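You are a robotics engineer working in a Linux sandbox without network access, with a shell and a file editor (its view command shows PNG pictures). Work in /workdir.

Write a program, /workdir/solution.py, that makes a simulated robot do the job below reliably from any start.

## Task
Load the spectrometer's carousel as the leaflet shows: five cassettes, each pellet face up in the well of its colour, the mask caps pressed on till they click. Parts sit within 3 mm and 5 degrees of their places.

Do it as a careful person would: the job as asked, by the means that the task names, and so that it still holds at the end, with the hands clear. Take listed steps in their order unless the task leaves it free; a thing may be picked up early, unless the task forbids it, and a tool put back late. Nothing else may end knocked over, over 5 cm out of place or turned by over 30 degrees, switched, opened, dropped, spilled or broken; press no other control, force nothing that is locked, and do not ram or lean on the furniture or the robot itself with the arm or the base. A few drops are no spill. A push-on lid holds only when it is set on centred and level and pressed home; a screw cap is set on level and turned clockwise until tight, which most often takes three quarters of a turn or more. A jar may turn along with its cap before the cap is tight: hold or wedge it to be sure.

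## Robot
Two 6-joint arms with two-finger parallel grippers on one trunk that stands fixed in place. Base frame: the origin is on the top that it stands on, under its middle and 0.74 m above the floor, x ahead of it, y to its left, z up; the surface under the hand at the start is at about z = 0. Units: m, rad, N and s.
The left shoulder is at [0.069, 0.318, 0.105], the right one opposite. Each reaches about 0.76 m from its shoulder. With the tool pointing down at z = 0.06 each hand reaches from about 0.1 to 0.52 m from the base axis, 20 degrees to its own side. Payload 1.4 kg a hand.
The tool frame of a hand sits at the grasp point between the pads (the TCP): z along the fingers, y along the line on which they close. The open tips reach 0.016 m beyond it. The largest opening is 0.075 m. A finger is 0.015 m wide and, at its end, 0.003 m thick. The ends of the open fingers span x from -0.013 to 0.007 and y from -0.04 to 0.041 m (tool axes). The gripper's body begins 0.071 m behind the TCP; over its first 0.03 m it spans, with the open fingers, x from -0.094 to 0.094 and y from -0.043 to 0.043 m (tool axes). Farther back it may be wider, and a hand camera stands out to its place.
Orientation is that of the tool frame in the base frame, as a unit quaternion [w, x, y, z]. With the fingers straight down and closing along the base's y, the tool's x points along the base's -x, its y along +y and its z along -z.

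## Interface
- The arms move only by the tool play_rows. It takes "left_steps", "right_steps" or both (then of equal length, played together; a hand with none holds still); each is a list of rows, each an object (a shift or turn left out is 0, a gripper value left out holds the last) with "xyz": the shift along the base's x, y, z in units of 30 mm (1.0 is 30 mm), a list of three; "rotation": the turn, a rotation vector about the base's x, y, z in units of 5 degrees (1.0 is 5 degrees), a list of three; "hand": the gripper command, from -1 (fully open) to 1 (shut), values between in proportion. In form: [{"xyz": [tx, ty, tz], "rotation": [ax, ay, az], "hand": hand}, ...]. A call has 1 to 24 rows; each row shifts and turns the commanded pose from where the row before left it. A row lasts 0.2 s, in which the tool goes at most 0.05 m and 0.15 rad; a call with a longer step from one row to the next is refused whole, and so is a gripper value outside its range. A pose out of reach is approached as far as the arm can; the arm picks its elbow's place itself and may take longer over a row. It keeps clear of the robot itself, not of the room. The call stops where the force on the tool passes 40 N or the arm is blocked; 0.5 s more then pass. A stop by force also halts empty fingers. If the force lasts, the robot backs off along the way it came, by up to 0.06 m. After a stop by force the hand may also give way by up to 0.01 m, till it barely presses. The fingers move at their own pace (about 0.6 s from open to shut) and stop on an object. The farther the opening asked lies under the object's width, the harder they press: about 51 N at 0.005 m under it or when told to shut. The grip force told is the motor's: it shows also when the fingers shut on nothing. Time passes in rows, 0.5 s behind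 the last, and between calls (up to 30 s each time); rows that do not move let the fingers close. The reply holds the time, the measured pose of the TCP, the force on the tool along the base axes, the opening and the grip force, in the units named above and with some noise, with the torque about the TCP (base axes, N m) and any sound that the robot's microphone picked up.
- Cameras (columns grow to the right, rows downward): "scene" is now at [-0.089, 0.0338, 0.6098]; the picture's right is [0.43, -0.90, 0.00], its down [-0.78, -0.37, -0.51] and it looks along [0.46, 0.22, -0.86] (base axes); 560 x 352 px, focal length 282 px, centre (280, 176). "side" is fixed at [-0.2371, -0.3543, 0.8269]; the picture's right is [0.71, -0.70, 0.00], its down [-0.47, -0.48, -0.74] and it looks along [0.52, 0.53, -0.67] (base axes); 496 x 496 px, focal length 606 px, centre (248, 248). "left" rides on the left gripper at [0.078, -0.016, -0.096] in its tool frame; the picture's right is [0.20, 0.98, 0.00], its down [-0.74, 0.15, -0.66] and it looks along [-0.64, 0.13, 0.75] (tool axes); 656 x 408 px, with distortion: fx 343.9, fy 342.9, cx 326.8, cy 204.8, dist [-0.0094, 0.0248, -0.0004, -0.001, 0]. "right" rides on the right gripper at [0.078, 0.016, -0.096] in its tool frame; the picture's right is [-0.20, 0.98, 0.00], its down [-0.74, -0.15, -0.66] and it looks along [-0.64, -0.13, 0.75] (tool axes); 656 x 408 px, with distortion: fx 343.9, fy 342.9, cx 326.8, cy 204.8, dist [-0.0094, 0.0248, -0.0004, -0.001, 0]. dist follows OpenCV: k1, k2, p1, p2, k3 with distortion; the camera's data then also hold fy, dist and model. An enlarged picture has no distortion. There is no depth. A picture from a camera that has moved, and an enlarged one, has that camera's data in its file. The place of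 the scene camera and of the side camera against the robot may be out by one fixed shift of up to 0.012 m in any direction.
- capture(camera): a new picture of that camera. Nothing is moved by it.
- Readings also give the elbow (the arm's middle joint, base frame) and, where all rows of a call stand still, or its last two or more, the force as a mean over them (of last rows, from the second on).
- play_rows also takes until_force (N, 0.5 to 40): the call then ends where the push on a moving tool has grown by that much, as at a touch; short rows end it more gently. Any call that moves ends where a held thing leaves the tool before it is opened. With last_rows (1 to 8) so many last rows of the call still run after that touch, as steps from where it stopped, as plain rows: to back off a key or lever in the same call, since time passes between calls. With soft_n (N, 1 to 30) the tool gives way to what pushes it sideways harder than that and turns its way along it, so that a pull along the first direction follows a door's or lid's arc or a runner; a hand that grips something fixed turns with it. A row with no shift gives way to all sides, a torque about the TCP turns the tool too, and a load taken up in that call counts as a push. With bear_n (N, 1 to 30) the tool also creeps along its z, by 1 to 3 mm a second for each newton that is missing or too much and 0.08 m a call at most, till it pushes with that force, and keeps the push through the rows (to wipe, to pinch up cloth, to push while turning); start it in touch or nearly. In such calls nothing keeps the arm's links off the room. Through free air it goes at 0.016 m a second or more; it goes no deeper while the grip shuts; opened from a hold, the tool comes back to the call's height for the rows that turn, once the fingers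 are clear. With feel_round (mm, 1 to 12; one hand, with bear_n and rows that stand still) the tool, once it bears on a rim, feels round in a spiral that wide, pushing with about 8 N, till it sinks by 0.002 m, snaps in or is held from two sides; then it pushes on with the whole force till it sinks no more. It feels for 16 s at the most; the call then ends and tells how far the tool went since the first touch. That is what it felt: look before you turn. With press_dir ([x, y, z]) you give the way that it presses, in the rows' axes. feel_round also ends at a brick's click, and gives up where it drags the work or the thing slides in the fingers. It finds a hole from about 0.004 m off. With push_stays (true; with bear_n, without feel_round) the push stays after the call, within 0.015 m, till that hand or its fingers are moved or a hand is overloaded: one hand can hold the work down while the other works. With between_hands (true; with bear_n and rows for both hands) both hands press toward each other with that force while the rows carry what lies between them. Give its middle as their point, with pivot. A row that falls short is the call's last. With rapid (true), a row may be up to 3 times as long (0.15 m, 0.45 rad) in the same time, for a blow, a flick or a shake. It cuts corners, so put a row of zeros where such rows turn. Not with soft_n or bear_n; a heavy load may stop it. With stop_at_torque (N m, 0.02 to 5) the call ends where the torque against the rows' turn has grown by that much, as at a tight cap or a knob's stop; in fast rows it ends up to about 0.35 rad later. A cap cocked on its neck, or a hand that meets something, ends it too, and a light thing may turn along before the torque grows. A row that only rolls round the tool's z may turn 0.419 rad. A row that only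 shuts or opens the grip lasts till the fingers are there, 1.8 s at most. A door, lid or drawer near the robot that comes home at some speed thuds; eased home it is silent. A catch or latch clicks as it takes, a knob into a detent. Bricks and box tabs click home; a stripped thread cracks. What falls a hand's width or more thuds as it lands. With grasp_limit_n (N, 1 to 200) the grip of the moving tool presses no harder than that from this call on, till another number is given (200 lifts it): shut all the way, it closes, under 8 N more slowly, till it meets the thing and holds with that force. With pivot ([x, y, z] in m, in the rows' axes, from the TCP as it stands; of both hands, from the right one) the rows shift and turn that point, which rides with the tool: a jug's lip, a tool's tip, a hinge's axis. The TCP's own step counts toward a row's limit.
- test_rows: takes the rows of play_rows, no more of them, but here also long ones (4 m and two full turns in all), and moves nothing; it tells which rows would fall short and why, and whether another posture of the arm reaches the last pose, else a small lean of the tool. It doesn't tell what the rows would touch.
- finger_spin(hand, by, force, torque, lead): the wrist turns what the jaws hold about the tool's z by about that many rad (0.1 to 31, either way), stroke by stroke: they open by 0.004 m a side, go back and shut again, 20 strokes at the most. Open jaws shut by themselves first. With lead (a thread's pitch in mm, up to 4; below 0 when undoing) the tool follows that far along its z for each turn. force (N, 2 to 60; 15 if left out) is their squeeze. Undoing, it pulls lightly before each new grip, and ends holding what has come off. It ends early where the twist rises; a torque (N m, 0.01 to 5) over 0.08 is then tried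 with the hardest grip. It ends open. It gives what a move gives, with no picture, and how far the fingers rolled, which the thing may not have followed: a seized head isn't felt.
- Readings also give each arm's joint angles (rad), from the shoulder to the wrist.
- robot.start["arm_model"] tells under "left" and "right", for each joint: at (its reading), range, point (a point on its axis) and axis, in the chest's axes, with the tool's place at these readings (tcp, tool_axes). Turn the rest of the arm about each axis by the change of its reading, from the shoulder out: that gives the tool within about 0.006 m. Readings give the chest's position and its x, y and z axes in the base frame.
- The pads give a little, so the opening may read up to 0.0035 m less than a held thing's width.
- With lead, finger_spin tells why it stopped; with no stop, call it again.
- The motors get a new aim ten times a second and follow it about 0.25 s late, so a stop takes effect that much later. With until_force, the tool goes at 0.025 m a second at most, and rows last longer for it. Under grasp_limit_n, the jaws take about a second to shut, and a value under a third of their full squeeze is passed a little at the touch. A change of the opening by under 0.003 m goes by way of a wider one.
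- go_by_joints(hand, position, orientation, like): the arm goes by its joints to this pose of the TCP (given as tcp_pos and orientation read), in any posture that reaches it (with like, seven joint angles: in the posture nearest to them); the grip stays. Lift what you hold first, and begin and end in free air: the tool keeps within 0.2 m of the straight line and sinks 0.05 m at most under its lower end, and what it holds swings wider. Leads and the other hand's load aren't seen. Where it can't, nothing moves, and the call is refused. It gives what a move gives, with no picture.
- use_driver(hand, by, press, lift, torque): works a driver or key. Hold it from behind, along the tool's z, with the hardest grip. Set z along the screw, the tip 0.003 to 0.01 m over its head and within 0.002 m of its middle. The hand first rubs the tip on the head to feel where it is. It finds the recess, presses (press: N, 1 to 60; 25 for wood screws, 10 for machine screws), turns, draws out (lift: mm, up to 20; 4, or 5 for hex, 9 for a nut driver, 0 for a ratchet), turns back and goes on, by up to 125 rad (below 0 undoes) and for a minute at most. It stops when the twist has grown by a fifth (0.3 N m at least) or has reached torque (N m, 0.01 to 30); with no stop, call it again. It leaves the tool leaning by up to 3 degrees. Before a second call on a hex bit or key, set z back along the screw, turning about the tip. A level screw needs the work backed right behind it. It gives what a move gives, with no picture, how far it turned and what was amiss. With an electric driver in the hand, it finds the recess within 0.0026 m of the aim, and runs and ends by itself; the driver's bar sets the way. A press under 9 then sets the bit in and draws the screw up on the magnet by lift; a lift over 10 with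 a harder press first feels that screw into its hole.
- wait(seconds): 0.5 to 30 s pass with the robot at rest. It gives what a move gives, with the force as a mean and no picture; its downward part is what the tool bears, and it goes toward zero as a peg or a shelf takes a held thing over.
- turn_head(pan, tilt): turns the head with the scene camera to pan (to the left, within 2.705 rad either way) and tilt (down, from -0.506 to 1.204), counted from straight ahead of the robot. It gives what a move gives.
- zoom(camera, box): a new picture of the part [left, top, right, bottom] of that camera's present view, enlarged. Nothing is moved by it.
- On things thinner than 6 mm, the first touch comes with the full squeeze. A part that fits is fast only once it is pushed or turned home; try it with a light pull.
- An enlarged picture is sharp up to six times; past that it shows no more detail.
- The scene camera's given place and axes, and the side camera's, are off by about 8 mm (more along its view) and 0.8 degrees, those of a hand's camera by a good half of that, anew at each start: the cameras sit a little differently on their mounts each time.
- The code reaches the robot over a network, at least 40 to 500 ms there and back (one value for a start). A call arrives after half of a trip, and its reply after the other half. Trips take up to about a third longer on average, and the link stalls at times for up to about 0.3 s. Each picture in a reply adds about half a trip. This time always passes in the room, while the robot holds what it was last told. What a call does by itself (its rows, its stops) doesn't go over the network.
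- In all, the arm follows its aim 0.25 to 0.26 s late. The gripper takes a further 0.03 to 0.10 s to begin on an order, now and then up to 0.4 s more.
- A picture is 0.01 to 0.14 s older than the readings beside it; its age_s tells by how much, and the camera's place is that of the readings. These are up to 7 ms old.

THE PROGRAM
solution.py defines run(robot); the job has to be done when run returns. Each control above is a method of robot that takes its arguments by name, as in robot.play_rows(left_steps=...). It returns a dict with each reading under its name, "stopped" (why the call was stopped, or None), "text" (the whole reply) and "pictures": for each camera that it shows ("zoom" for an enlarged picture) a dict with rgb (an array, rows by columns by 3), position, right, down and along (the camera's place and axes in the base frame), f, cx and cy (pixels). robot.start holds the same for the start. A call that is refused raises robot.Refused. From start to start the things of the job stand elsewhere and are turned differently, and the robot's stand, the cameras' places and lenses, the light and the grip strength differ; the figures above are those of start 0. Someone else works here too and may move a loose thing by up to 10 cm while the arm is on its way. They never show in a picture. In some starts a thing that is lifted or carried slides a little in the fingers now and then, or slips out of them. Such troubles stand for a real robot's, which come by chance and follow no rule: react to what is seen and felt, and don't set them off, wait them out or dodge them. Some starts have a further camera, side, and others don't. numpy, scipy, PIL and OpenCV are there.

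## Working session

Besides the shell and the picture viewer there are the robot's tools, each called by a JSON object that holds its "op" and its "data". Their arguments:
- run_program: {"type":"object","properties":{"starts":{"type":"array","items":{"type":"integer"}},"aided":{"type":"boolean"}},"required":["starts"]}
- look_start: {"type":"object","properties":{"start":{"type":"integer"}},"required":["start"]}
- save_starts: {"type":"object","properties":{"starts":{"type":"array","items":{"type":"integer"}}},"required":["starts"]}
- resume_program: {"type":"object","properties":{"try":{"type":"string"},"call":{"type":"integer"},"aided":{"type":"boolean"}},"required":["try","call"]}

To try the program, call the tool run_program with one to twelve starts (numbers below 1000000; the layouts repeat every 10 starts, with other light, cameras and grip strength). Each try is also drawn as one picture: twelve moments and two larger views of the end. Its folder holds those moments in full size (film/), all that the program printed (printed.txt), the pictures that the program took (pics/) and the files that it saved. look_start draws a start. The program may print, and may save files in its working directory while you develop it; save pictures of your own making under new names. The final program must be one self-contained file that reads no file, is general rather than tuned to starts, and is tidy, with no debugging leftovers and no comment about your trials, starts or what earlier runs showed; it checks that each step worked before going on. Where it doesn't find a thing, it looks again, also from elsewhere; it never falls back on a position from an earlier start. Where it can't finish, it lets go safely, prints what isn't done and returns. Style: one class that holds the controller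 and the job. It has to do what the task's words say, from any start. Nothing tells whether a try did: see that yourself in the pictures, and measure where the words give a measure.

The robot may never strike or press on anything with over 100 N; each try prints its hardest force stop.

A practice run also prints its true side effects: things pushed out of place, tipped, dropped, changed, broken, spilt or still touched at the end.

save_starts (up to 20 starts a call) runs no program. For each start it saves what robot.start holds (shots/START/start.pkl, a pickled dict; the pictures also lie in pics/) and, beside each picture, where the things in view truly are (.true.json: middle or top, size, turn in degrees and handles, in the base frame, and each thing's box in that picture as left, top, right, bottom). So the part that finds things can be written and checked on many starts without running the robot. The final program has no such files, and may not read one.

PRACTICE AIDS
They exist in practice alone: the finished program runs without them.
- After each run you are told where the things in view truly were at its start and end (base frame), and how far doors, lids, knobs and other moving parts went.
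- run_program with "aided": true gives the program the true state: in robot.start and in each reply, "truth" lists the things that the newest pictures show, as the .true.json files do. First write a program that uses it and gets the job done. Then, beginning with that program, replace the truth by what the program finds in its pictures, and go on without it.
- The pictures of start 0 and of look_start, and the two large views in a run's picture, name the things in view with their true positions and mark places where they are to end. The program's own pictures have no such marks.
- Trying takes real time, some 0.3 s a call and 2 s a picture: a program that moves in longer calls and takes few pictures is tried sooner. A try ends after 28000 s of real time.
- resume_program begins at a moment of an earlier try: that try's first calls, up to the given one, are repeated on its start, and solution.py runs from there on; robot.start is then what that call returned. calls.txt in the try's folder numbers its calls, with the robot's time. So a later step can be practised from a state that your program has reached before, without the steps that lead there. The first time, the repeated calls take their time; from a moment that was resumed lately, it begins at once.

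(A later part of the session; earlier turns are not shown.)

```bash
cd /workdir/dev; cat src/b_model.py src/c_vision.py
```

```text
    """The controller and the job."""

    def __init__(self, robot):
        self.robot, self.reading = robot, robot.start
        self.state = np.zeros(72)
        self.spread = np.diag(np.r_[ARM_SPREAD, ARM_SPREAD, SCENE_SPREAD] ** 2)
        self.things, self.shunned, self.calibrated, self.snapped = [], [], [], False
        self.surveys, self.searches, self.search_until = 0, 0, 10
        self.tumbled, self.least_elbow, self.guard_margin = set(), STEADY_ELBOW, 0.0
        self.mount, self.command, self.table_tones = {}, {}, {camera: [] for camera in BLOCK}
        self.bare = (abs(GROUND[..., :2] - (0.18, 0)) < (0.1, 0.17)).all(-1)
        self.votes, self.inland = np.zeros((2,) + self.bare.shape)
        self.doubt = np.ones(self.bare.shape)
        self.held, self.last_view = dict.fromkeys(SIDE), dict.fromkeys(SIDE)
        self.extra_lag = {arm: np.zeros((3, 6)) for arm in SIDE}
        for arm in SIDE:
            places, axes = forward(self.joints(arm))
            picture = robot.start["pictures"][arm]
            self.mount[arm] = (axes.T @ (picture["position"] - FOOT[arm] - places[-1]), axes.T @ self.axes_of(picture))

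    # ---------------------------------------------------------------- the robot's true pose

    def joints(self, arm):
        read, sign = self.reading[arm + "_joint angles"], -SIDE[arm]
        return np.array([sign * read[0], read[1], read[3], read[4], sign * (read[5] - np.pi / 2), sign * read[6]])

    def chain(self, arm, joints, errors=None):
        """Where the ends of the links and the tool's axes truly are at these readings."""
        errors = self.state[BLOCK[arm]] if errors is None else errors
        places, axes = forward(joints + errors[OFFSET] + errors[DRIFT] + errors[FLEX] * weight(joints))
        tilt = spin(errors[TILT])
        return FOOT[arm] + errors[SHIFT] + places @ tilt.T, tilt @ axes

    def base(self, arm):
        return FOOT[arm] + self.state[BLOCK[arm]][SHIFT]

    def polar(self, arm, points):
        """The bearing and the distance of points from an arm's base."""
        away = points - self.base(arm)
        return np.arctan2(away[..., 1], away[..., 0]), norm(away[..., :2])

    def pose(self, arm, joints=None, errors=None):
        places, axes = self.chain(arm, self.joints(arm) if joints is None else joints, errors)
        return places[..., -1, :], axes

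    def solve(self, arm, place, axes):
        """The readings at which the tool truly has this pose; NaN where it is out of reach."""
        errors = self.state[BLOCK[arm]]
        tilt = spin(errors[TILT])
        unloaded = inverse((place - FOOT[arm] - errors[SHIFT]) @ tilt, tilt.T @ axes) - errors[OFFSET] - errors[DRIFT]
        joints = unloaded - errors[FLEX] * weight(unloaded - errors[FLEX] * weight(unloaded))
        return np.where(((joints >= LOWER) & (joints <= UPPER)).all(-1, keepdims=True), joints, np.nan)

    def jacobian(self, arm, joints, point):
        """How a point that rides with the tool moves with each joint."""
        places, axes = self.pose(arm, joints + 1e-5 * np.eye(7, 6))
        points = places + axes @ point
        return (points[:6] - points[6]).T / 1e-5

    @staticmethod
    def hand_points(opening):
        """Balls (x, y, z, radius) that fill the hand, in the tool's frame."""
        fingers = np.pad(np.vstack(finger_points(opening)), ((0, 0), (0, 1)))
        palm = [(x, y, -0.073, 0.018) for x in (-0.085, -0.044, -0.003) for y in (-0.028, 0, 0.028)]
        motor = [(-0.044, 0, z, 0.034) for z in (-0.11, -0.14, -0.17)]
        stalk = [(x, 0, -0.12, 0.014) for x in (0.0, 0.03, 0.06)]
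        return np.vstack([fingers, palm, motor, stalk])

    def body(self, arm, joints, opening=WIDEST, laden=True):
        """Balls that fill the hand, what it holds and, last, the links: their centres and radii."""
        places, axes = self.chain(arm, joints)
        balls = np.vstack([self.hand_points(opening), (0.091, -0.019 * SIDE[arm], -0.111, 0.019)])
        if self.held[arm] and laden:
            hold, form = self.held[arm], KINDS[self.held[arm].part.kind]
            rim = self.circle(hold.foot, form.radius, hold.axis)[::3]
            balls = np.vstack([balls, np.pad([*rim, *(rim + form.height * hold.axis)], ((0, 0), (0, 1)))])
        centres = places[..., -1:, :] + balls[:, :3] @ np.swapaxes(axes, -1, -2)
        shares = np.linspace(1, 0.2, 5)[:, None]
        links = [places[..., j:j + 1, :] * (1 - shares) + places[..., j + 1:j + 2, :] * shares for j in (2, 1, 0)]
        return np.concatenate([centres, *links], -2), np.r_[balls[:, 3], LINK_RADII]

    def camera_pose(self, view, errors):
        if view.camera in SIDE:
            place, axes = self.pose(view.camera, view.joints, errors)
            eye, axes = place + axes @ self.mount[view.camera][0], axes @ self.mount[view.camera][1]
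        else:
            eye, axes = view.given[0] + errors[SHIFT], spin(errors[TILT]) @ view.given[1]
        return eye + axes @ errors[MOUNT_SHIFT], axes @ spin(errors[MOUNT_TURN])

    def place_view(self, view):
        view.eye, view.axes = self.camera_pose(view, self.state[BLOCK[view.camera]])

    # ---------------------------------------------------------------- pictures

    def view_of(self, camera, picture):
        """A picture without distortion, with what is needed to work out where it was taken."""
        focal = np.array([picture["f"], picture.get("fy") or picture["f"]])
        centre = np.array([picture["cx"], picture["cy"]]) - 0.5
        rgb = np.ascontiguousarray(picture["rgb"][..., :3], np.uint8)
        if np.any(picture.get("dist")):
            lens = np.array([[focal[0], 0, centre[0]], [0, focal[1], centre[1]], [0, 0, 1]])
            maps = cv2.initUndistortRectifyMap(lens, np.array(picture["dist"], float), None, lens,
                                               rgb.shape[1::-1], cv2.CV_32FC1)
            rgb = cv2.remap(rgb, *maps, cv2.INTER_CUBIC, borderMode=cv2.BORDER_REPLICATE)
        view = Record(camera=camera, rgb=rgb, focal=focal, centre=centre, levels={}, focus=None,
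                      size=np.array(rgb.shape[1::-1]), covered=np.zeros(rgb.shape[:2], np.uint8),
                      given=(np.array(picture["position"]), self.axes_of(picture)))
        if camera in SIDE:
            view.joints = self.joints(camera)
        self.place_view(view)
        if camera in SIDE:
            self.cover_fingers(view, self.reading[camera + "_opening"])
        view.screens = self.screens(view)
        self.find_table(view)
        return view

    def preview(self, arm, joints):
        """The view that a hand's camera would have at a posture, without a picture."""
        picture = self.robot.start["pictures"][arm]
        view = Record(camera=arm, joints=joints, focal=np.full(2, picture["f"]), size=np.array(picture["rgb"].shape[1::-1]),
                      centre=np.array([picture["cx"], picture["cy"]]), covered=np.zeros(picture["rgb"].shape[:2], np.uint8))
        self.place_view(view)
        return view

    @staticmethod
    def axes_of(picture):
        return Rotation.from_matrix(np.array([picture[k] for k in ("right", "down", "along")]).T).as_matrix()

    def cover_fingers(self, view, opening):
        """Marks the pixels that the hand itself takes up."""
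        place, axes = self.pose(view.camera, view.joints)
        palm = np.array([(x, y, z) for x in (-0.08, 0.008) for y in (-0.05, 0.05) for z in (-0.07, -0.075)])
        for points in (*finger_points(opening), palm):
            pixels = self.project(view, place + points @ axes.T)[0]
            cv2.fillConvexPoly(view.covered, cv2.convexHull(np.int32(pixels)), 1)
        slack = np.sqrt(self.spread[BLOCK[view.camera], BLOCK[view.camera]][MOUNT_SHIFT, MOUNT_SHIFT].trace())
        view.covered = cv2.dilate(view.covered, np.ones((2 * int(2 + 1500 * slack) + 1,) * 2, np.uint8))

    def find_table(self, view):
        """Works out each pixel's tone against the table's: redness, yellowness and brightness."""
        tone = np.log(cv2.GaussianBlur(view.rgb, (0, 0), 1) + np.float32(8)) @ np.float32([[1, 0, 0], [-1, 1, 1], [0, -1, 0]])
        points, earlier = GROUND[self.bare][::5], self.table_tones[view.camera]
        samples = self.sample(view, tone, points[~self.shadowed(view, points, view.screens)])
        if len(samples) > 40 or not earlier:
            earlier.append(np.median(samples if len(samples) else tone.reshape(-1, 3), 0))
        usual = sorted(earlier, key=lambda tone: tone[1])[len(earlier) // 2]
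        samples = samples[(abs(samples - usual) < (0.05, 0.06, 0.6)).all(-1)]
        view.tone = tone - (np.median(samples, 0) if len(samples) > 40 else usual)
        view.table = (abs(view.tone - (0, 0.01, -0.15)) < (0.04, 0.06, 0.5)).all(-1) & (view.covered == 0)
        view.table &= view.rgb[..., 2] < 250

    def sample(self, view, image, points):
        """An image's values at those points that the picture shows."""
        pixels, depth = self.project(view, points)
        at = np.int32(pixels[(depth > 0.03) & self.open_at(view, pixels)] + 0.5)
        return image[at[:, 1], at[:, 0]]

    @staticmethod
    def project(view, points):
        """Pixels and depths of points."""
        local = (points - view.eye) @ view.axes
        depth = local[..., 2]
        return view.centre + view.focal * local[..., :2] / np.maximum(depth, 0.01)[..., None], depth

    @staticmethod
    def open_at(view, pixels, margin=2):
        """Whether pixels lie in the picture and off the hand."""
        inside = ((pixels > margin) & (pixels < view.size - 1 - margin)).all(-1)
        at = np.int32(np.clip(pixels, 0, view.size - 1))
        return inside & (view.covered[at[..., 1], at[..., 0]] == 0)

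    @staticmethod
    def level(view, step):
        """The picture shrunk by a factor, with its edges as complex numbers of the doubled angle."""
        if step not in view.levels:
            lab = cv2.cvtColor(view.rgb.astype(np.float32) / 255, cv2.COLOR_RGB2Lab)
            lab = np.ascontiguousarray(cv2.GaussianBlur(lab, (0, 0), 0.7 * step)[::step, ::step])
            across, down = (cv2.Scharr(lab, -1, *order) / 32 for order in ((1, 0), (0, 1)))
            doubled = ((across + 1j * down) ** 2).sum(2)
            power = abs(doubled)
            faint = max(0.5, 2.5 * np.sqrt(np.median(power)))
            thin = cv2.Canny(np.int16(across * 100), np.int16(down * 100), 50 * faint, 50 * faint,
                             L2gradient=True) > 0
            field = thin * doubled / (power + faint ** 2)
            real, imag = (3 * cv2.GaussianBlur(np.float32(part), (0, 0), 1.1) for part in (field.real, field.imag))
            field = (real + 1j * imag) / np.maximum(1, np.hypot(real, imag))
            view.levels[step] = Record(lab=lab, field=field, faint=faint)
        return view.levels[step]

    def outline(self, view, kind, foot, axis):
        """Points on a thing's edges, their pixels, their normals there, and which face the camera."""
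        form = KINDS[kind]
        below = ((view.eye - foot) * axis).sum(-1, keepdims=True) < form.height / 2
        r, z, chamfer = form.edges[:, np.int32(below[..., 0])]
        foot, axis = (foot + below * form.height * axis)[..., None, :], np.where(below, -axis, axis)[..., None, :]
        above = ((view.eye - foot) * axis).sum(-1)
        toward = view.eye - foot - above[..., None] * axis
        reach, ahead = norm(toward), unit(toward)
        aside = np.cross(axis, ahead)
        angle = form.angle + form.flank * np.arccos(np.minimum(1, form.radius / (reach + 1e-9)))
        cos, sin = np.cos(angle)[..., None], np.sin(angle)[..., None]
        before = reach * cos[..., 0] - r
        cut = chamfer * (before > above - z)
        points = foot + (r - cut)[..., None] * (cos * ahead + sin * aside) + (z - cut)[..., None] * axis
        tangents = np.where(form.flank[:, None] != 0, axis, cos * aside - sin * ahead)
        pixels, depth = self.project(view, points)
        along = self.project(view, points + 1e-4 * tangents)[0] - pixels
        normals = np.exp(1j * np.arctan2(along[..., 0], -along[..., 1]))
        facing = np.where(form.side != 0, form.side * before > 0, (above - z > 0.12 * reach) | form.rim & (before > 0))
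        facing = np.where(form.flank != 0, reach > 1.3 * form.radius, facing)
        return points, pixels, normals, facing & (depth > 0.03) & self.open_at(view, pixels)

    @staticmethod
    def shadowed(view, points, screens):
        """Which points are hidden from the camera by upright cylinders (x, y, radius, foot, top)."""
        if not len(screens):
            return np.zeros(len(points), bool)
        x, y, radius, foot, top = np.asarray(screens).T[:, :, None]
        ray = view.eye - points
        rise = np.maximum(ray[:, 2], 1e-6)
        first = np.maximum(0, (foot - points[:, 2]) / rise)
        last = np.minimum(1, (top - points[:, 2]) / rise)
        dx, dy = points[:, 0] - x, points[:, 1] - y
        nearest = np.clip(-(dx * ray[:, 0] + dy * ray[:, 1]) / (norm(ray[:, :2]) ** 2 + 1e-12), first, last)
        return ((first < last) & (np.hypot(dx + nearest * ray[:, 0], dy + nearest * ray[:, 1]) < radius)).any(0)

    def agreement(self, view, kind, feet, axes, step, use=True):
        """How well the picture's edges follow the outline at each of many poses, from -1 to 1."""
        field = self.level(view, step).field
        _, pixels, normals, shown = self.outline(view, kind, feet, axes)
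        shown = shown & use
        at = np.int32(np.clip(pixels / step + 0.5, 0, np.array(field.shape[::-1]) - 1))
        match = (field[at[..., 1], at[..., 0]] * normals.conj() ** 2).real
        return (match * shown).sum(-1) / np.maximum(shown.sum(-1), 0.6 * np.mean(use) * shown.shape[-1])

    def step_for(self, view, kind, foot):
        """The shrinking factor at which a thing's radius takes some 10 to 20 pixels."""
        size = view.focal[0] * KINDS[kind].radius / np.maximum(self.project(view, foot)[1], 0.03)
        return 2 ** np.int32(np.clip(np.log2(size / 10), 0, 3))

    def fit(self, view, kind, foot, axis=UP, screens=(), lean=0.03):
        """Moves a thing's outline onto the picture's edges, from coarse to fine.

        Returns its pose, the share of the visible outline that lies on an edge, how many points more
        do so than not, the share that is visible and the covariance of the middle of its top.
        """
        form = KINDS[kind]
        top = foot + form.height * axis
        ray, far, lean = unit(top - view.eye), norm(top - view.eye), lean if abs(axis[2]) > 0.5 else 0.25
        prior = np.diag([0, 0, 0] + [lean ** -2] * 3) + np.pad(np.eye(3) / (0.03 * far) ** 2, (0, 3))
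        offsets, change = np.arange(-3.5, 3.6, 0.5), np.zeros(6)
        steps = [step for step in (8, 4, 2, 1) if step <= self.step_for(view, kind, foot)]
        for step in sorted(2 * steps + [1], reverse=True):
            level = self.level(view, step)
            now_top, now_axis = top + change[:3], spin(change[3:]) @ axis
            points, pixels, normals, shown = self.outline(view, kind, now_top - form.height * now_axis, now_axis)
            shown &= ~self.shadowed(view, points, screens)
            if shown.sum() < 12:
                return None
            points, pixels, normals = points[shown], pixels[shown], normals[shown]
            line = (pixels[:, 0] + 1j * pixels[:, 1])[:, None] / step + normals[:, None] * offsets
            profile, left, right = (
                cv2.remap(level.lab, np.float32(at.real), np.float32(at.imag), cv2.INTER_LINEAR,
                          borderMode=cv2.BORDER_REPLICATE)
                for at in (line, line + 1j * normals[:, None], line - 1j * normals[:, None]))
            slope = norm(profile[:, 2:] - profile[:, :-2])
            skew = norm(left - right)[:, 1:-1] / 2
            peak = (slope[:, 1:-1] >= slope[:, 2:]) & (slope[:, 1:-1] > slope[:, :-2])
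            peak &= (slope > np.maximum(0.7 * level.faint, 2 * skew))[:, 1:-1]
            best = (peak * slope[:, 1:-1] ** 0.5 * np.exp(-offsets[2:-2] ** 2 / 3)).argmax(1)
            before, at, after = (slope[np.arange(len(best)), best + k] for k in range(3))
            miss = offsets[2:-2][best] + 0.25 * (before - after) / np.minimum(before - 2 * at + after, -1e-6)
            miss = np.where(peak.any(1), miss, 9.0)
            normal = np.stack([normals.real, normals.imag], 1)
            depth = (points - view.eye) @ view.axes[:, 2]
            pull = np.c_[normal * view.focal, -(normal * (pixels - view.centre)).sum(1)] @ view.axes.T
            pull = pull / depth[:, None] / step
            rows, move = np.c_[pull, np.cross(points - now_top, pull)], np.zeros(6)
            for scale in (1.5, 0.8, 0.5):
                trust = peak.any(1) * at / (at + level.faint) / (1 + ((miss - rows @ move) / scale) ** 2)
                information = rows.T @ (trust[:, None] * rows) + prior
                move = np.linalg.solve(information, rows.T @ (trust * miss) - prior @ change)
            change += move
        top, axis = top + change[:3], spin(change[3:]) @ axis
        slack = 0.5 + 0.00025 * view.focal[0] / far
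        pixel = far / view.focal[0]
        spread = (np.linalg.inv(information)[:3, :3] + np.eye(3) * (0.00015 ** 2 + (0.5 * pixel) ** 2)
                  + np.outer(ray, ray) * (far * (0.003 + 0.25 * pixel / form.radius)) ** 2)
        hits = abs(miss - rows @ move) < slack
        return Record(kind=kind, top=top, axis=axis, foot=top - form.height * axis, spread=spread,
                      quality=hits.mean(), evidence=hits.sum() - (~hits).sum(), shown=shown.mean())

    def refit(self, view, fit, screens=(), fallen=True):
        """Fits a thing again as it would rest. One that may have fallen is also tried end for end, and rolled."""
        axis, middle, half = resting(fit.axis), (fit.foot + fit.top) / 2, KINDS[fit.kind].height / 2
        rolls = np.unique(np.outer((-0.004, 0, 0.004), np.cross(axis, UP)), axis=0)
        fits = (self.fit(view, fit.kind, middle + roll - half * way, way, screens)
                for roll in rolls for way in (axis, -axis)[:1 + fallen])
        return max(filter(None, fits), key=lambda fit: fit.evidence + 2 * fit.axis[2], default=None)

    def search(self, view, kind, axes, anchor, normal=UP, within=None, screens=(), most=10):
        """Fits for the likeliest places of a thing that rests with its axis in one of some ways.

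        It is sought on a plane through an anchor: all over the picture, or else within some pixels of that point.
        """
        form, found, tall = KINDS[kind], [], 2 * half_height(KINDS[kind], axes[0][2]) * UP
        use, steps = True, (1, 2, 4, 8)
        if within:
            steps = (max(1, self.step_for(view, kind, anchor) // (1 if axes[0][2] else 2)),)
            use = ~self.shadowed(view, self.outline(view, kind, self.foot_over(kind, anchor, axes[0]), axes[0])[0], screens)
        for step in steps:
            pixels = np.dstack(np.meshgrid(*(np.arange(0, size, 1.5 * step) for size in view.size)))
            rays = np.dstack([(pixels - view.centre) / view.focal, np.ones(pixels.shape[:2])]) @ view.axes.T
            depth = (view.eye - anchor - tall) @ normal / np.maximum(-rays @ normal, 1e-6)
            ground = view.eye + rays * depth[..., None] - tall
            tried = (depth > 0.04) & (depth < view.focal[0] * form.radius / 6)
            if within:
                tried &= norm(pixels - self.project(view, anchor + tall)[0]) < within + 2 * step
                tried &= norm(ground - anchor) < DISC_RADIUS
            else:
                tried &= (self.step_for(view, kind, ground) == step) & self.in_reach(ground)
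                tried &= (unit(rays)[..., 2] < -0.3) & (view.focus is None or norm(ground - view.focus) < 0.15)
                tried &= self.stands_out(view, kind, step)[np.int32(pixels[..., 1]), np.int32(pixels[..., 0])]
            scores = np.zeros((len(axes), *depth.shape), np.float32)
            for score, axis in zip(scores, axes if tried.any() else ()):
                batches = np.array_split(self.foot_over(kind, ground[tried], axis), 1 + tried.sum() // 500)
                score[tried] = np.concatenate([self.agreement(view, kind, batch, axis, step, use) for batch in batches])
            score = scores.max(0)
            peaks = (score > 0.22) & (score == cv2.dilate(score, np.ones((5, 5), np.uint8)))
            found += zip(score[peaks], ground[peaks], np.array(axes)[scores.argmax(0)[peaks]])
        found.sort(key=lambda entry: -entry[0])
        fits = (self.fit(view, kind, self.foot_over(kind, at, axis), axis, screens) for _, at, axis in found[:most])
        return [fit for fit in fits if fit]

    @staticmethod
    def in_reach(points):
        return np.minimum(*(norm(points[..., :2] - foot[:2]) for foot in FOOT.values())) < 0.86

    def stands_out(self, view, kind, step):
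        """Pixels that could be the middle of such a thing: not table, but with table or edges near."""
        def share(mask, size):
            return cv2.blur(np.float32(mask), (size * step + 1,) * 2)

        likely = (share(view.table, 12) < 0.6) & (view.covered == 0)
        if kind == "well":
            return likely & (share(self.tinted(view.tone, "body"), 10) > 0.6) & (share(view.table, 200) > 0.03)
        if kind != "pellet":
            likely &= share(self.tinted(view.tone, kind), 24) > 0.25
        return likely & (share(view.table, 64) > 0.12)

    @staticmethod
    def tinted(tones, kind):
        red, yellow = tones[..., 0], tones[..., 1]
        if kind == "support":
            return (yellow < -0.45) & (red < -0.25)
        if kind == "cap":
            return (yellow > 0.1) & (red > -0.15) & (red < 0.35) & (red < yellow)
        return (abs(red + 0.08) < 0.17) & (abs(yellow + 0.19) < 0.2)

    @staticmethod
    def circle(centre, radius, axis=UP):
        first = unit(np.cross(axis, (0.6, 0.8, 0.01)))
        angles = np.radians(np.arange(0, 360, 10))[:, None]
        return centre + radius * (np.cos(angles) * first + np.sin(angles) * np.cross(axis, first))

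    def colour_of(self, view, fit, screens=(), expected=None):
        """The colour of a fitted thing, or None where it doesn't look like its kind.

        A thing that is expected is judged more leniently. A pellet that hides its face is taken for a missing one.
        """
        form = KINDS[fit.kind]
        radii = (form.face, 0.0125)[:1 + (fit.kind == "pellet")]
        points = np.vstack([self.circle(fit.top, radius, fit.axis) for radius in radii])
        if fit.axis[2] < 0.5:
            points = self.circle((fit.top + fit.foot) / 2, form.height / 3, unit(view.eye - fit.top))
        face = self.sample(view, view.tone, points[~self.shadowed(view, points, screens)])
        if len(face) < 6:
            return None
        if fit.kind not in ("well", "pellet"):
            return "plain" if self.tinted(face, fit.kind).mean() > 0.4 else None
        if fit.axis[2] < 0.5:
            known = [thing.colour for thing in self.things if thing.kind == "pellet"]
            return expected or next((colour for colour in TONES if colour not in known), None)
        strict = expected is None
        scale = (0.33, 0.27, 0.5) if strict else (0.45, 0.38, 0.9)
        misses = {name: norm((face - tone) / scale) for name, tone in TONES.items()}
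        name = min(TONES, key=lambda name: np.median(misses[name]))
        if name == "white" and np.percentile(face[:, 2], 70) < (0.0 if strict else -0.3):
            return None
        if strict and fit.kind == "pellet" and np.median(abs(face[:, 2] - np.median(face[:, 2]))) > 0.09:
            return None
        return name if np.mean(misses[name] < 1) > (0.7 if fit.kind == "pellet" else 0.35) else None

    def table_around(self, view, fit):
        """The share of table among what shows round a thing's foot."""
        x, y, radius, low, top = self.cylinder(fit, (fit.foot, fit.axis))
        ring = self.circle(np.array([x, y, low]), radius + 0.007)
        ring = ring[~self.shadowed(view, ring, [(x, y, radius + 0.002, low, top)])]
        return (self.sample(view, view.table, ring).sum() + 0.5) / (len(ring) + 1)
```

```bash
cd /workdir/dev; cat src/d_map.py src/e_motion.py
```

```text
    # ---------------------------------------------------------------- the map and its filter

    def foot(self, thing):
        return np.r_[self.state[thing.slot], thing.height]

    def top(self, thing):
        return self.foot(thing) + KINDS[thing.kind].height * thing.axis

    def ground(self, thing):
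        """The point under a thing's middle on what it rests on."""
        x, y, _, low, _ = self.cylinder(thing)
        return np.array([x, y, low])

    @staticmethod
    def foot_over(kind, ground, axis):
        """Where a thing's foot is when it rests over a point with its axis so."""
        form = KINDS[kind]
        return ground + half_height(form, axis[2]) * UP - form.height / 2 * axis

    def set_down(self, thing, foot, spread, axis=UP):
        """Enters a thing in the map at a place that is known within a spread."""
        if thing.slot is None:
            thing.slot = slice(len(self.state), len(self.state) + 2)
            self.state, self.spread = np.pad(self.state, (0, 2)), np.pad(self.spread, (0, 2))
        self.state[thing.slot], thing.height, thing.axis = foot[:2], foot[2], axis
        self.spread[thing.slot], self.spread[:, thing.slot] = 0, 0
        self.spread[thing.slot, thing.slot] = np.eye(2) * spread ** 2
        self.forget(thing)
        self.things.append(thing)

    def forget(self, thing):
        if thing in self.things:
            self.things.remove(thing)

    def loose(self, kind):
        return [thing for thing in self.things if thing.kind == kind and thing.well is None]

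    def sensitivity(self, view, point, slot):
        """How a point's seeming place moves with the filter's state; with no slot it rides with the tool."""
        arm = point - view.eye
        rows = np.zeros((3, len(self.state)))
        block = rows[:, BLOCK[view.camera]]
        block[:] = np.cross(arm, view.turns).T - view.shifts.T
        if slot is None:
            block[:, :MOUNT_SHIFT.start] = block[:, MOUNT_TURN.stop:] = 0
        else:
            rows[:2, slot] = np.eye(2)
        return rows

    def correct(self, view, expected, seen, spread, slot=None, trial=False):
        """Takes in where a point was seen, unless that is too far off; tells how far, in deviations."""
        rows = self.sensitivity(view, expected, slot)
        cross = self.spread @ rows.T
        weights = np.linalg.inv(1.005 * rows @ cross + spread)
        surprise = np.sqrt((seen - expected) @ weights @ (seen - expected))
        if surprise < GATE and not trial:
            self.state += cross @ weights @ (seen - expected)
            self.spread -= cross @ weights @ cross.T
            self.spread = (self.spread + self.spread.T) / 2
            self.place_view(view)
        return surprise

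    def begin_view(self, view):
        """Renews the errors that change from pose to pose and works out what each does to the camera."""
        block = BLOCK[view.camera]
        drift = np.arange(72)[block][DRIFT if view.camera in SIDE else TILT]
        fresh = ARM_SPREAD[DRIFT] if view.camera in SIDE else SCENE_SPREAD[TILT]
        kept = 0.0
        if view.camera in SIDE and self.last_view[view.camera]:
            kept = 0.95 * np.exp(-norm(view.joints - self.last_view[view.camera].joints) / 0.5)
        self.state[drift] *= kept
        self.spread[drift] *= kept
        self.spread[:, drift] *= kept
        self.spread[drift, drift] += (1 - kept ** 2) * fresh ** 2
        self.last_view[view.camera] = view
        self.place_view(view)
        nudged = [self.camera_pose(view, self.state[block] + nudge) for nudge in 1e-6 * np.eye(block.stop - block.start)]
        view.shifts = np.array([eye - view.eye for eye, _ in nudged]) / 1e-6
        view.turns = Rotation.from_matrix([axes @ view.axes.T for _, axes in nudged]).as_rotvec() / 1e-6

    def cylinder(self, thing, pose=None):
        """An upright cylinder (x, y, radius, foot, top) round a thing, where the map has it or at a pose."""
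        form, (foot, axis) = KINDS[thing.kind], pose or (self.foot(thing), thing.axis)
        middle, half = foot + form.height / 2 * axis, half_height(form, axis[2])
        return (*middle[:2], np.hypot(form.radius, form.height / 2 * norm(axis[:2])), middle[2] - half, middle[2] + half)

    def fixtures(self):
        """Cylinders round the robot's pole, the columns and plates of its arms, and the carousel."""
        found = [(0, 0, 0.052, 0, 0.045), (0, 0, 0.044, 0.04, 0.075)]
        found += [(0.01 - 0.3 * z, 0, 0.027, z - 0.015, z + 0.015) for z in np.arange(0.06, 0.55, 0.03)]
        for arm in SIDE:
            x, y, _ = self.base(arm)
            found.append((x, y, 0.045, 0, 0.135))
            found += [(x + dx, y + dy, 0.014, 0, 0.006) for dx in (-0.024, 0, 0.024) for dy in np.linspace(-0.088, 0.088, 10)]
        wells = self.loose("well")
        if len(wells) == 5:
            centre = self.carousel()
            found += [(*centre[:2], DISC_RADIUS, 0, 0.022), (*centre[:2], 0.02, 0, 0.032)]
            red = unit(next(self.foot(well) for well in wells if well.colour == "red") - centre)
            for corner in turn(2, np.pi / 4 + np.arange(4) * np.pi / 2) @ red:
                found += [(*(centre + far * corner)[:2], (0.136 - far) * 0.72, 0, 0.012) for far in (0.1, 0.116, 0.127)]
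        return found

    def obstacles(self, spared=()):
        return self.fixtures() + [self.cylinder(thing) for thing in self.things if thing not in spared]

    def around(self, part, spared=()):
        """The obstacles near a part, without those that it stands in or on."""
        foot, form = self.ground(part), KINDS[part.kind]
        return [(x, y, radius, low, top) for x, y, radius, low, top in self.obstacles([part, *spared])
                if np.hypot(x - foot[0], y - foot[1]) > 0.012 or top > foot[2] + form.hold + 0.004]

    def carousel(self):
        return np.mean([self.foot(well) for well in self.loose("well")], 0)

    def arm_cylinders(self, arm):
        centres, radii = self.body(arm, self.joints(arm))
        return [(x, y, radius, z - radius, z + radius) for (x, y, z), radius in zip(centres, radii) if radius > 0.015] + \
               [(x, y, 0.03, z - 0.02, z + 0.02) for x, y, z in centres[radii == 0][::6]]

    def screens(self, view):
        """Cylinders that may hide things from a camera, apart from the things themselves."""
        found = [cylinder for cylinder in self.fixtures() if cylinder[4] > 0.015]
        for arm in SIDE:
            if arm != view.camera:
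                found += self.arm_cylinders(arm)
            if self.held[arm]:
                pose = self.held_pose(arm, view.joints if arm == view.camera else None)
                found.append(np.add(self.cylinder(self.held[arm].part, pose), (0, 0, 0.002, -0.001, 0.001)))
        return found

    def held_pose(self, arm, joints=None):
        place, axes = self.pose(arm, joints)
        return place + axes @ self.held[arm].foot, axes @ self.held[arm].axis

    def match(self, view, thing):
        """Looks for a thing where it is expected. Returns its fit, if any, and how much of it should show."""
        form, foot, top = KINDS[thing.kind], self.foot(thing), self.top(thing)
        depth = self.project(view, top)[1]
        if not 0.04 < depth < view.focal[0] * form.radius / 6.5:
            return None, 0
        points, _, _, shown = self.outline(view, thing.kind, foot, thing.axis)
        screens = view.screens + [self.cylinder(other) for other in self.things if other is not thing]
        if shown.mean() < 0.25 or (share := np.mean(shown & ~self.shadowed(view, points, screens))) < 0.25:
            return None, 0
        rows = self.sensitivity(view, top, thing.slot)
        spread = rows @ self.spread @ rows.T + np.eye(3) * 0.0005 ** 2
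        unsure = 3 * np.sqrt(np.linalg.eigvalsh(view.axes[:, :2].T @ spread @ view.axes[:, :2])[1])
        within = unsure * view.focal[0] / depth
        vague = within > 2.5 * self.step_for(view, thing.kind, foot)
        if vague and share < 0.45:
            return None, 0
        fits = [self.fit(view, thing.kind, foot, thing.axis, screens)]
        if vague:
            normal = unit(np.linalg.solve(spread, view.eye - top))
            axes = np.unique(turn(2, np.radians([-12, -6, 0, 6, 12])) @ thing.axis, axis=0)
            fits += self.search(view, thing.kind, axes, self.ground(thing), normal, within, screens, most=3)
        fits = [fit for fit in fits if fit and fit.quality > (0.42 if share > 0.6 and thing.axis[2] > 0.5 else 0.55)
                and self.colour_of(view, fit, screens, thing.colour) == thing.colour]
        for fit in fits:
            fit.screens, top = screens, foot + form.height * resting(fit.axis)
            fit.surprise = self.correct(view, top, fit.top, fit.spread, thing.slot, trial=True)
        fits = [fit for fit in fits if fit.surprise < GATE]
        plain = unsure < form.radius and view.focal[0] * form.radius / depth > 10 and unit(view.eye - top)[2] > 0.45
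        return min(fits, key=lambda fit: fit.surprise ** 2 - 20 * fit.quality, default=None), share * plain

    def trace(self, view, thing):
        """Matches a thing at its place or, failing that, as if it had been nudged."""
        fit, share = self.match(view, thing)
        if not fit and share > 0.5 and not thing.well:
            self.spread[thing.slot, thing.slot] += np.eye(2) * NUDGE ** 2
            fit, _ = self.match(view, thing)
            if not fit or fit.quality < 0.65:
                self.spread[thing.slot, thing.slot] -= np.eye(2) * NUDGE ** 2
                return None, share
        return fit, share

    def observe(self, view, discover=()):
        """Corrects the map with a picture, drops what has gone and enters new things of the given kinds."""
        self.begin_view(view)
        view.seen, missed = [], []
        for thing in sorted(self.things, key=lambda thing: (thing.colour == "plain", norm(self.foot(thing) - view.eye))):
            self.spread[thing.slot, thing.slot] += np.eye(2) * (ROLLING * norm(thing.axis[:2])) ** 2
            fit, share = self.trace(view, thing) if not thing.well or thing is thing.well.stack[-1] else (None, 0)
            if fit:
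                thing.score, thing.fit, thing.axis = min(thing.score + 1, 4), fit, resting(fit.axis)
                self.correct(view, self.top(thing), fit.top, fit.spread, thing.slot)
                view.seen.append(thing)
            elif share > 0.5 and not thing.well and not thing.stack:
                missed.append((thing, share))
        for thing, share in missed:
            face = self.sample(view, view.table, self.circle(self.top(thing), KINDS[thing.kind].face, thing.axis))
            thing.score -= 4 if face.sum() > 27 and thing.kind != "well" else share > 0.85
            if thing.score <= 0 and view.seen:
                self.lose(thing)
        for kind in discover:
            self.discover(view, kind)
        self.map_table(view, bool(discover) and view.focus is None)

    def lose(self, thing):
        self.forget(thing)
        self.suspect(self.foot(thing))

    def suspect(self, place, radius=0.12):
        """Has the table round a place searched again before the job goes on."""
        self.doubt += np.exp(-(norm((GROUND - place)[..., :2]) / radius) ** 2)
        self.search_until = max(self.search_until, self.searches + 3)

    def on_carousel(self, point):
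        return len(self.loose("well")) == 5 and norm((point - self.carousel())[:2]) < DISC_RADIUS

    def strays(self, view, kind):
        """The places where patches of a part's size and colour, which nothing known accounts for, would lie."""
        form = KINDS[kind]
        mask = np.uint8(~view.table & (view.covered == 0) & (kind == "pellet" or self.tinted(view.tone, kind)))
        known = [self.cylinder(thing) for thing in self.things if thing.kind == kind]
        for x, y, radius, low, top in known if kind in ("support", "cap") else self.obstacles() + view.screens:
            pixels, depth = self.project(view, np.vstack([self.circle(np.array([x, y, z]), radius) for z in (low, top)]))
            if depth.min() > 0.02:
                cv2.fillConvexPoly(mask, cv2.convexHull(np.int32(pixels)), 0)
        *_, boxes, middles = cv2.connectedComponentsWithStats(cv2.morphologyEx(mask, cv2.MORPH_OPEN, np.ones((5, 5))))
        for (area, pixel), height in product(zip(boxes[1:, 4], middles[1:]), (0.0, *PERCHES)):
            ray = view.axes @ np.r_[(pixel - view.centre) / view.focal, 1]
            depth = (view.eye[2] - height - form.radius) / max(-ray[2], 1e-6)
            ground = view.eye + depth * ray - form.radius * UP
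            share = area * (depth / view.focal[0]) ** 2 / (form.radius * (2 * form.height + form.radius))
            if 0.25 < share < 2.2 and (self.on_carousel(ground) if height else self.inland[self.cell(ground)] < -0.02):
                yield ground, 0.01 * view.focal[0] / depth

    def sightings(self, view, kind):
        """What a picture shows of a kind, as fits, each with the height that it rests at if that is known.

        A part that has been dropped may lie any way up, and also on the carousel.
        """
        height = KINDS[kind].seat if kind == "well" else 0.0
        found = [(fit, height) for fit in self.search(view, kind, [UP], height * UP)]
        if kind in self.tumbled and kind in self.missing() and "well" not in self.missing():
            for ground, within in self.strays(view, kind):
                if view.camera in SIDE:
                    fits = self.search(view, kind, LYING, ground, within=within, most=3)
                    found += [(fit, None if ground[2] > 0.01 else 0.0) for fit in fits]
                else:
                    self.suspect(ground, 0.03)
            if view.camera in SIDE:
                found += [(fit, 0.0) for fit in self.search(view, kind, [-UP], 0 * UP)]
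                found += [(fit, None) for height in PERCHES for fit in self.search(
                    view, kind, [UP, -UP], np.r_[self.carousel()[:2], height], within=view.size[0], most=6)]
        found = ((self.refit(view, fit, fallen=kind in self.tumbled), height) for fit, height in found
                 if fit.quality >= 0.5 and fit.shown >= 0.35 + 0.25 * abs(fit.axis[2]))
        return sorted(((fit, height) for fit, height in found if fit), key=lambda entry: -entry[0].quality)

    def credible(self, view, fit, height):
        """Whether a fit is good enough for a new thing; the odder its pose, the more is asked of it."""
        x, y, _, low, _ = self.cylinder(fit, (fit.foot, fit.axis))
        ground, spare = np.array([x, y, low]), fit.quality - (0.63 if fit.kind == "pellet" else 0.54)
        held = [self.cylinder(hold.part, self.held_pose(arm)) for arm, hold in self.held.items() if hold]
        if self.shadowed(view, fit.top[None], held).any():
            return False
        if height is None:
            return spare > 0.16 and low > 0.016 and self.on_carousel(ground)
        if fit.axis[2] < 0.5 and (spare < 0.08 or self.inland[self.cell(ground)] > -0.02):
            return False
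        return spare > 0 and (fit.kind == "well" or abs(fit.axis[2]) < 0.5 or self.table_around(view, fit) > 0.25)

    def discover(self, view, kind):
        form = KINDS[kind]
        for fit, height in self.sightings(view, kind):
            colour, axis, top = self.colour_of(view, fit), resting(fit.axis), fit.top
            if not colour or not self.credible(view, fit, height):
                continue
            if height is not None:
                level = self.foot_over(kind, height * UP, axis)[2] + form.height * axis[2]
                top = view.eye + (top - view.eye) * (view.eye[2] - level) / (view.eye - top)[2]
            middle = top - form.height / 2 * axis
            rivals = [thing for thing in self.things if thing.kind == kind and thing.colour == colour != "plain"
                      or (height is not None or thing.kind == kind)
                      and norm((self.ground(thing) - middle)[:2]) < 0.8 * (form.radius + KINDS[thing.kind].radius)]
            if any(thing.well or thing.stack or thing.score > 1 or thing.fit.quality > fit.quality - 0.05
                   for thing in rivals):
                continue
            thing = Record(slot=None, kind=kind, colour=colour, well=None, score=1, fit=fit, stack=[],
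                           failures=0, jammed=False, fallen=kind in self.tumbled)
            fit.screens = ()
            self.set_down(thing, top - form.height * axis, 0.1, axis)
            if self.correct(view, self.top(thing), fit.top, fit.spread, thing.slot) >= GATE:
                rivals = [thing]
            view.seen.append(thing)
            for rival in rivals:
                self.forget(rival)

    def map_table(self, view, searched):
        """Notes where the picture shows bare table, and lowers the doubt wherever it was searched."""
        pixels, depth = self.project(view, GROUND)
        cells = np.nonzero((depth > 0.05) & (depth < view.focal[0] / 450) & self.open_at(view, pixels, 8))
        table = cv2.morphologyEx(np.uint8(view.table), cv2.MORPH_OPEN, np.ones((9, 9), np.uint8))
        bare = self.sample(view, table, GROUND[cells]) > 0
        hidden = self.shadowed(view, GROUND[cells], view.screens + [self.cylinder(thing) for thing in self.things])
        self.votes[cells] = np.clip(self.votes[cells] + np.where(bare, 1, -0.6 * ~hidden), -2, 3)
        self.bare[cells] = self.votes[cells] > 0
        if searched:
            self.doubt[cells] *= np.where(bare, 0.02, np.where(hidden, 0.9, 0.2))
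        unknown = cv2.morphologyEx(np.uint8(~self.bare & ~self.taken() & ~self.near_base()), cv2.MORPH_OPEN,
                                   cv2.getStructuringElement(cv2.MORPH_ELLIPSE, (9, 9)))
        inside, outside = (cv2.distanceTransform(mask, cv2.DIST_L2, 5) for mask in (unknown, 1 - unknown))
        self.inland = CELL * (inside - outside)

    def taken(self):
        """The cells that known things stand on."""
        mask = np.zeros(self.bare.shape, np.uint8)
        for x, y, radius, foot, _ in self.obstacles():
            if foot < 0.03:
                cv2.circle(mask, [int(at) for at in self.cell(np.array([x, y]))[::-1]], int(radius / CELL), 1, -1)
        return mask > 0

    def near_base(self):
        return np.minimum(*(self.polar(arm, GROUND)[1] for arm in SIDE)) < 0.23

    @staticmethod
    def cell(points):
        at = np.clip(np.rint((points[..., :2] - GROUND[0, 0, :2]) / CELL), 0, np.array(GROUND.shape[:2]) - 1)
        return tuple(np.moveaxis(at.astype(int), -1, 0))

    def find_fingertips(self, views):
        """Ties the hand's camera to its fingertips, which stay dark in every picture."""
        view, dark = views[-1], np.max([view.tone[..., 2] for view in views], 0) < -0.75
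        place, axes = self.pose(view.camera, view.joints)
        for side in (-1, 1):
            tip = place + axes @ (FINGERTIP * (1, side, 1))
            pixel, depth = self.project(view, tip)
            left, top = np.int32(pixel) - 40
            count, labels, boxes, _ = cv2.connectedComponentsWithStats(np.uint8(dark[top:top + 90, left:left + 80]))
            fingers = [k for k in range(1, count) if boxes[k, 1] > 0 and boxes[k, 1] + boxes[k, 3] == 90]
            if fingers:
                rows, columns = np.nonzero(labels == max(fingers, key=lambda k: boxes[k, 4]))
                end = rows < rows.min() + 4
                found = np.array([left + columns[end].mean(), top + rows[end].mean() - 1.5])
                ray = view.axes @ np.r_[(found - view.centre) / view.focal, 1]
                self.correct(view, tip, view.eye + depth * ray, np.eye(3) * 0.0004 ** 2 + np.outer(ray, ray))

    def picture(self, camera, box=None):
        reply = self.robot.zoom(camera=camera, box=box) if box else self.robot.capture(camera=camera)
        return self.view_of(camera, reply["pictures"]["zoom" if box else camera])

    def look(self, camera, discover=(), box=None, focus=None):
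        """Takes a picture into the map; with a focus, new things are sought only round that point."""
        view = self.picture(camera, box)
        view.focus = focus
        self.observe(view, discover)
        return view

    # ---------------------------------------------------------------- moving

    @staticmethod
    def steps_between(path):
        """The tool's shifts and turns from each posture to the next."""
        places, axes = forward(np.asarray(path))
        turns = Rotation.from_matrix(axes[1:] @ axes[:-1].transpose(0, 2, 1)).as_rotvec()
        return np.diff(places[:, -1], axis=0), turns

    def rows_for(self, path):
        return [{"xyz": (shift / 0.03).tolist(), "rotation": (np.degrees(rotation) / 5).tolist()}
                for shift, rotation in zip(*self.steps_between(path))]

    def send(self, arm, commands, opening=None):
        """Plays a path of joint commands; raises RuntimeError where the arm doesn't get through."""
        path = [self.command[arm]]
        for command in commands:
            shifts, turns = self.steps_between(np.linspace(path[-1], command, 9))
            count = 1 + int(8 * max(norm(shifts).max() / 0.044, norm(turns).max() / 0.135))
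            path += list(np.linspace(path[-1], command, count + 1)[1:])
        rows = self.rows_for(path)
        if opening is not None:
            rows[0]["hand"] = float(1 - 2 * min(opening, WIDEST) / WIDEST)
        for start in range(0, len(rows), 24):
            self.reading = self.robot.play_rows(**{arm + "_steps": rows[start:start + 24]})
            self.snapped |= "snap" in self.reading["text"] or "click" in self.reading["text"]
            trouble = self.reading["stopped"] or ("out of reach" in self.reading["text"] and "it fell short")
            if trouble:
                self.take_up(arm)
                raise RuntimeError(f"the {arm} arm stopped: {trouble}")
        self.command[arm] = path[-1]

    def take_up(self, arm):
        """Makes the commanded pose known: the present one, or one a little above it."""
        for lift in (0.0, 0.03, 0.1):
            joints = np.clip(self.joints(arm) - lift * SHOULDER, LOWER, UPPER)
            places, axes = forward(joints)
            sign = -SIDE[arm]
            like = [sign * joints[0], joints[1], 0.0, *joints[2:4], sign * joints[4] + np.pi / 2, sign * joints[5]]
            try:
                self.reading = self.robot.go_by_joints(
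                    hand=arm, position=(FOOT[arm] + places[-1]).tolist(), like=[float(angle) for angle in like],
                    orientation=np.roll(Rotation.from_matrix(axes).as_quat(), 1).tolist())
            except self.robot.Refused:
                continue
            self.reading = self.robot.wait(seconds=0.5)
            break
        self.command[arm] = joints

    def follow(self, arm, path, push=None, learn=False):
        """Takes the joints along a path, leading each by its friction, and leaves them unloaded.

        With push, a force at the fingertips is kept up on the way. With learn, the friction is
        corrected by what each joint falls short.
        """
        joints, way, commands = self.joints(arm), np.zeros(6, int), []
        far, rest = abs(path[-1] - joints).max() > 0.03, self.command[arm] if push is None else joints
        for goal in path:
            moving = abs(goal - joints) > 0.0012
            way, joints = np.where(moving, np.sign(goal - joints), way).astype(int), np.where(moving, goal, joints)
            lag = LAG + LAG_PER_LOAD * abs(weight(joints)) + self.extra_lag[arm][way, range(6)]
            load = 0 if push is None else push @ self.jacobian(arm, joints, PAD) / STIFFNESS
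            rest = np.where(way != 0, joints, rest)
            commands.append(rest + way * lag + load)
        self.send(arm, commands + commands[-1:] * (1 + far) + [rest + load])
        if learn:
            short = np.clip(way * (joints - self.joints(arm)), -0.008, 0.008)
            self.extra_lag[arm][way, range(6)] = np.clip(self.extra_lag[arm][way, range(6)] + 0.5 * short,
                                                         -0.6 * LAG, 0.02)

    def grip(self, arm, opening):
        self.send(arm, [self.command[arm]], opening)
        return self.reading[arm + "_opening"]

    def hindrance(self, arm, path):
        """What the robot says where it would be in its own way on a path; None where it wouldn't."""
        picked = [path[k] for k in np.unique(np.linspace(0, len(path) - 1, 24).astype(int))]
        reply = self.robot.test_rows(**{arm + "_steps": self.rows_for([self.command[arm], *picked])})
        return reply["text"] if "hand would fall short" in reply["text"] else None

    def eased(self, corners):
        """Postures along a path with corners, a row apart, spaced for a gentle start and end."""
        fine = np.vstack([np.linspace(start, end, 16) for start, end in zip(corners, corners[1:])])
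        shifts, turns = self.steps_between(fine)
        rows = np.r_[0, np.cumsum(np.maximum(norm(shifts) / 0.036, norm(turns) / 0.105) + 1e-9)]
        counts = np.arange(1, int(rows[-1]) + 4)
        times = np.cumsum(np.minimum(1, np.minimum(counts / 2, counts[::-1] / 3)))
        return np.array([np.interp(times / times[-1] * rows[-1], rows, joint) for joint in fine.T]).T

    def raised(self, arm, joints, heights):
        """Postures with the tool higher by these heights: straight up, or else by the shoulder alone."""
        place, axes = self.pose(arm, joints)
        reach, heights = self.polar(arm, place)[1], np.reshape(heights, (-1, 1))
        straight = self.solve(arm, place + heights * UP, np.tile(axes, (len(heights), 1, 1)))
        if reach < 0.5 and np.isfinite(straight).all():
            return straight
        return joints - SHOULDER * heights / max(reach - 0.02, 0.1)

    def headroom(self, arm, joints, floor=CRUISE):
        """How far the hand, with what it holds, has to rise to be above a height."""
        centres, radii = self.body(arm, joints)
        return floor - (centres[:-5, 2] - radii[:-5]).min()

    def uncramped(self, arm, path):
        """The beginning of a path, as far as the robot's own parts leave room for it."""
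        room = self.room(arm, path, self.reading[arm + "_opening"])
        return path[np.minimum.accumulate(room) > min(0.008, room[0] - 0.004)]

    def ascent(self, arm, joints, floor=CRUISE):
        """Postures that lift the hand over a height, and higher on a stretched arm, which wavers."""
        height = max(0.0, self.headroom(arm, joints, floor + np.interp(joints[2], (0.6, 1.0), (0.025, 0))))
        return self.uncramped(arm, self.raised(arm, joints, np.r_[0, min(0.003, height), np.linspace(0, height, 6)[1:]]))

    def rise(self, arm, floor=CRUISE):
        path = self.ascent(arm, self.joints(arm), floor)
        if abs(path[-1] - path[0]).max() > 0.005:
            self.follow(arm, path[1:])

    def settle(self, arm, point, target, tolerance, ahead=0.0):
        """Brings a point of the tool to a target with the shoulder and the wrist.

        The tolerance is one length, or one for each of the base's axes. With ahead, only the wrist
        moves: it aims so that lowering the shoulder by about that angle will bring the point there.
        Returns the angle that is then left.
        """
        for tries_left in range(5, -1, -1):
            joints = self.joints(arm) + ahead * SHOULDER
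            place, axes = self.pose(arm, joints)
            jacobian, step = self.jacobian(arm, joints, point)[:, (1, 3, 4)], np.zeros(6)
            step[[1, 3, 4]] = np.linalg.solve(jacobian.T @ jacobian + 0.04 ** 2 * np.eye(3),
                                              jacobian.T @ (target - place - axes @ point))
            if ahead:
                ahead, step[1] = ahead + step[1], 0
            if norm(jacobian @ step[[1, 3, 4]] / tolerance) < 1 or not tries_left:
                return ahead
            self.follow(arm, [self.joints(arm) + step], learn=True)
```

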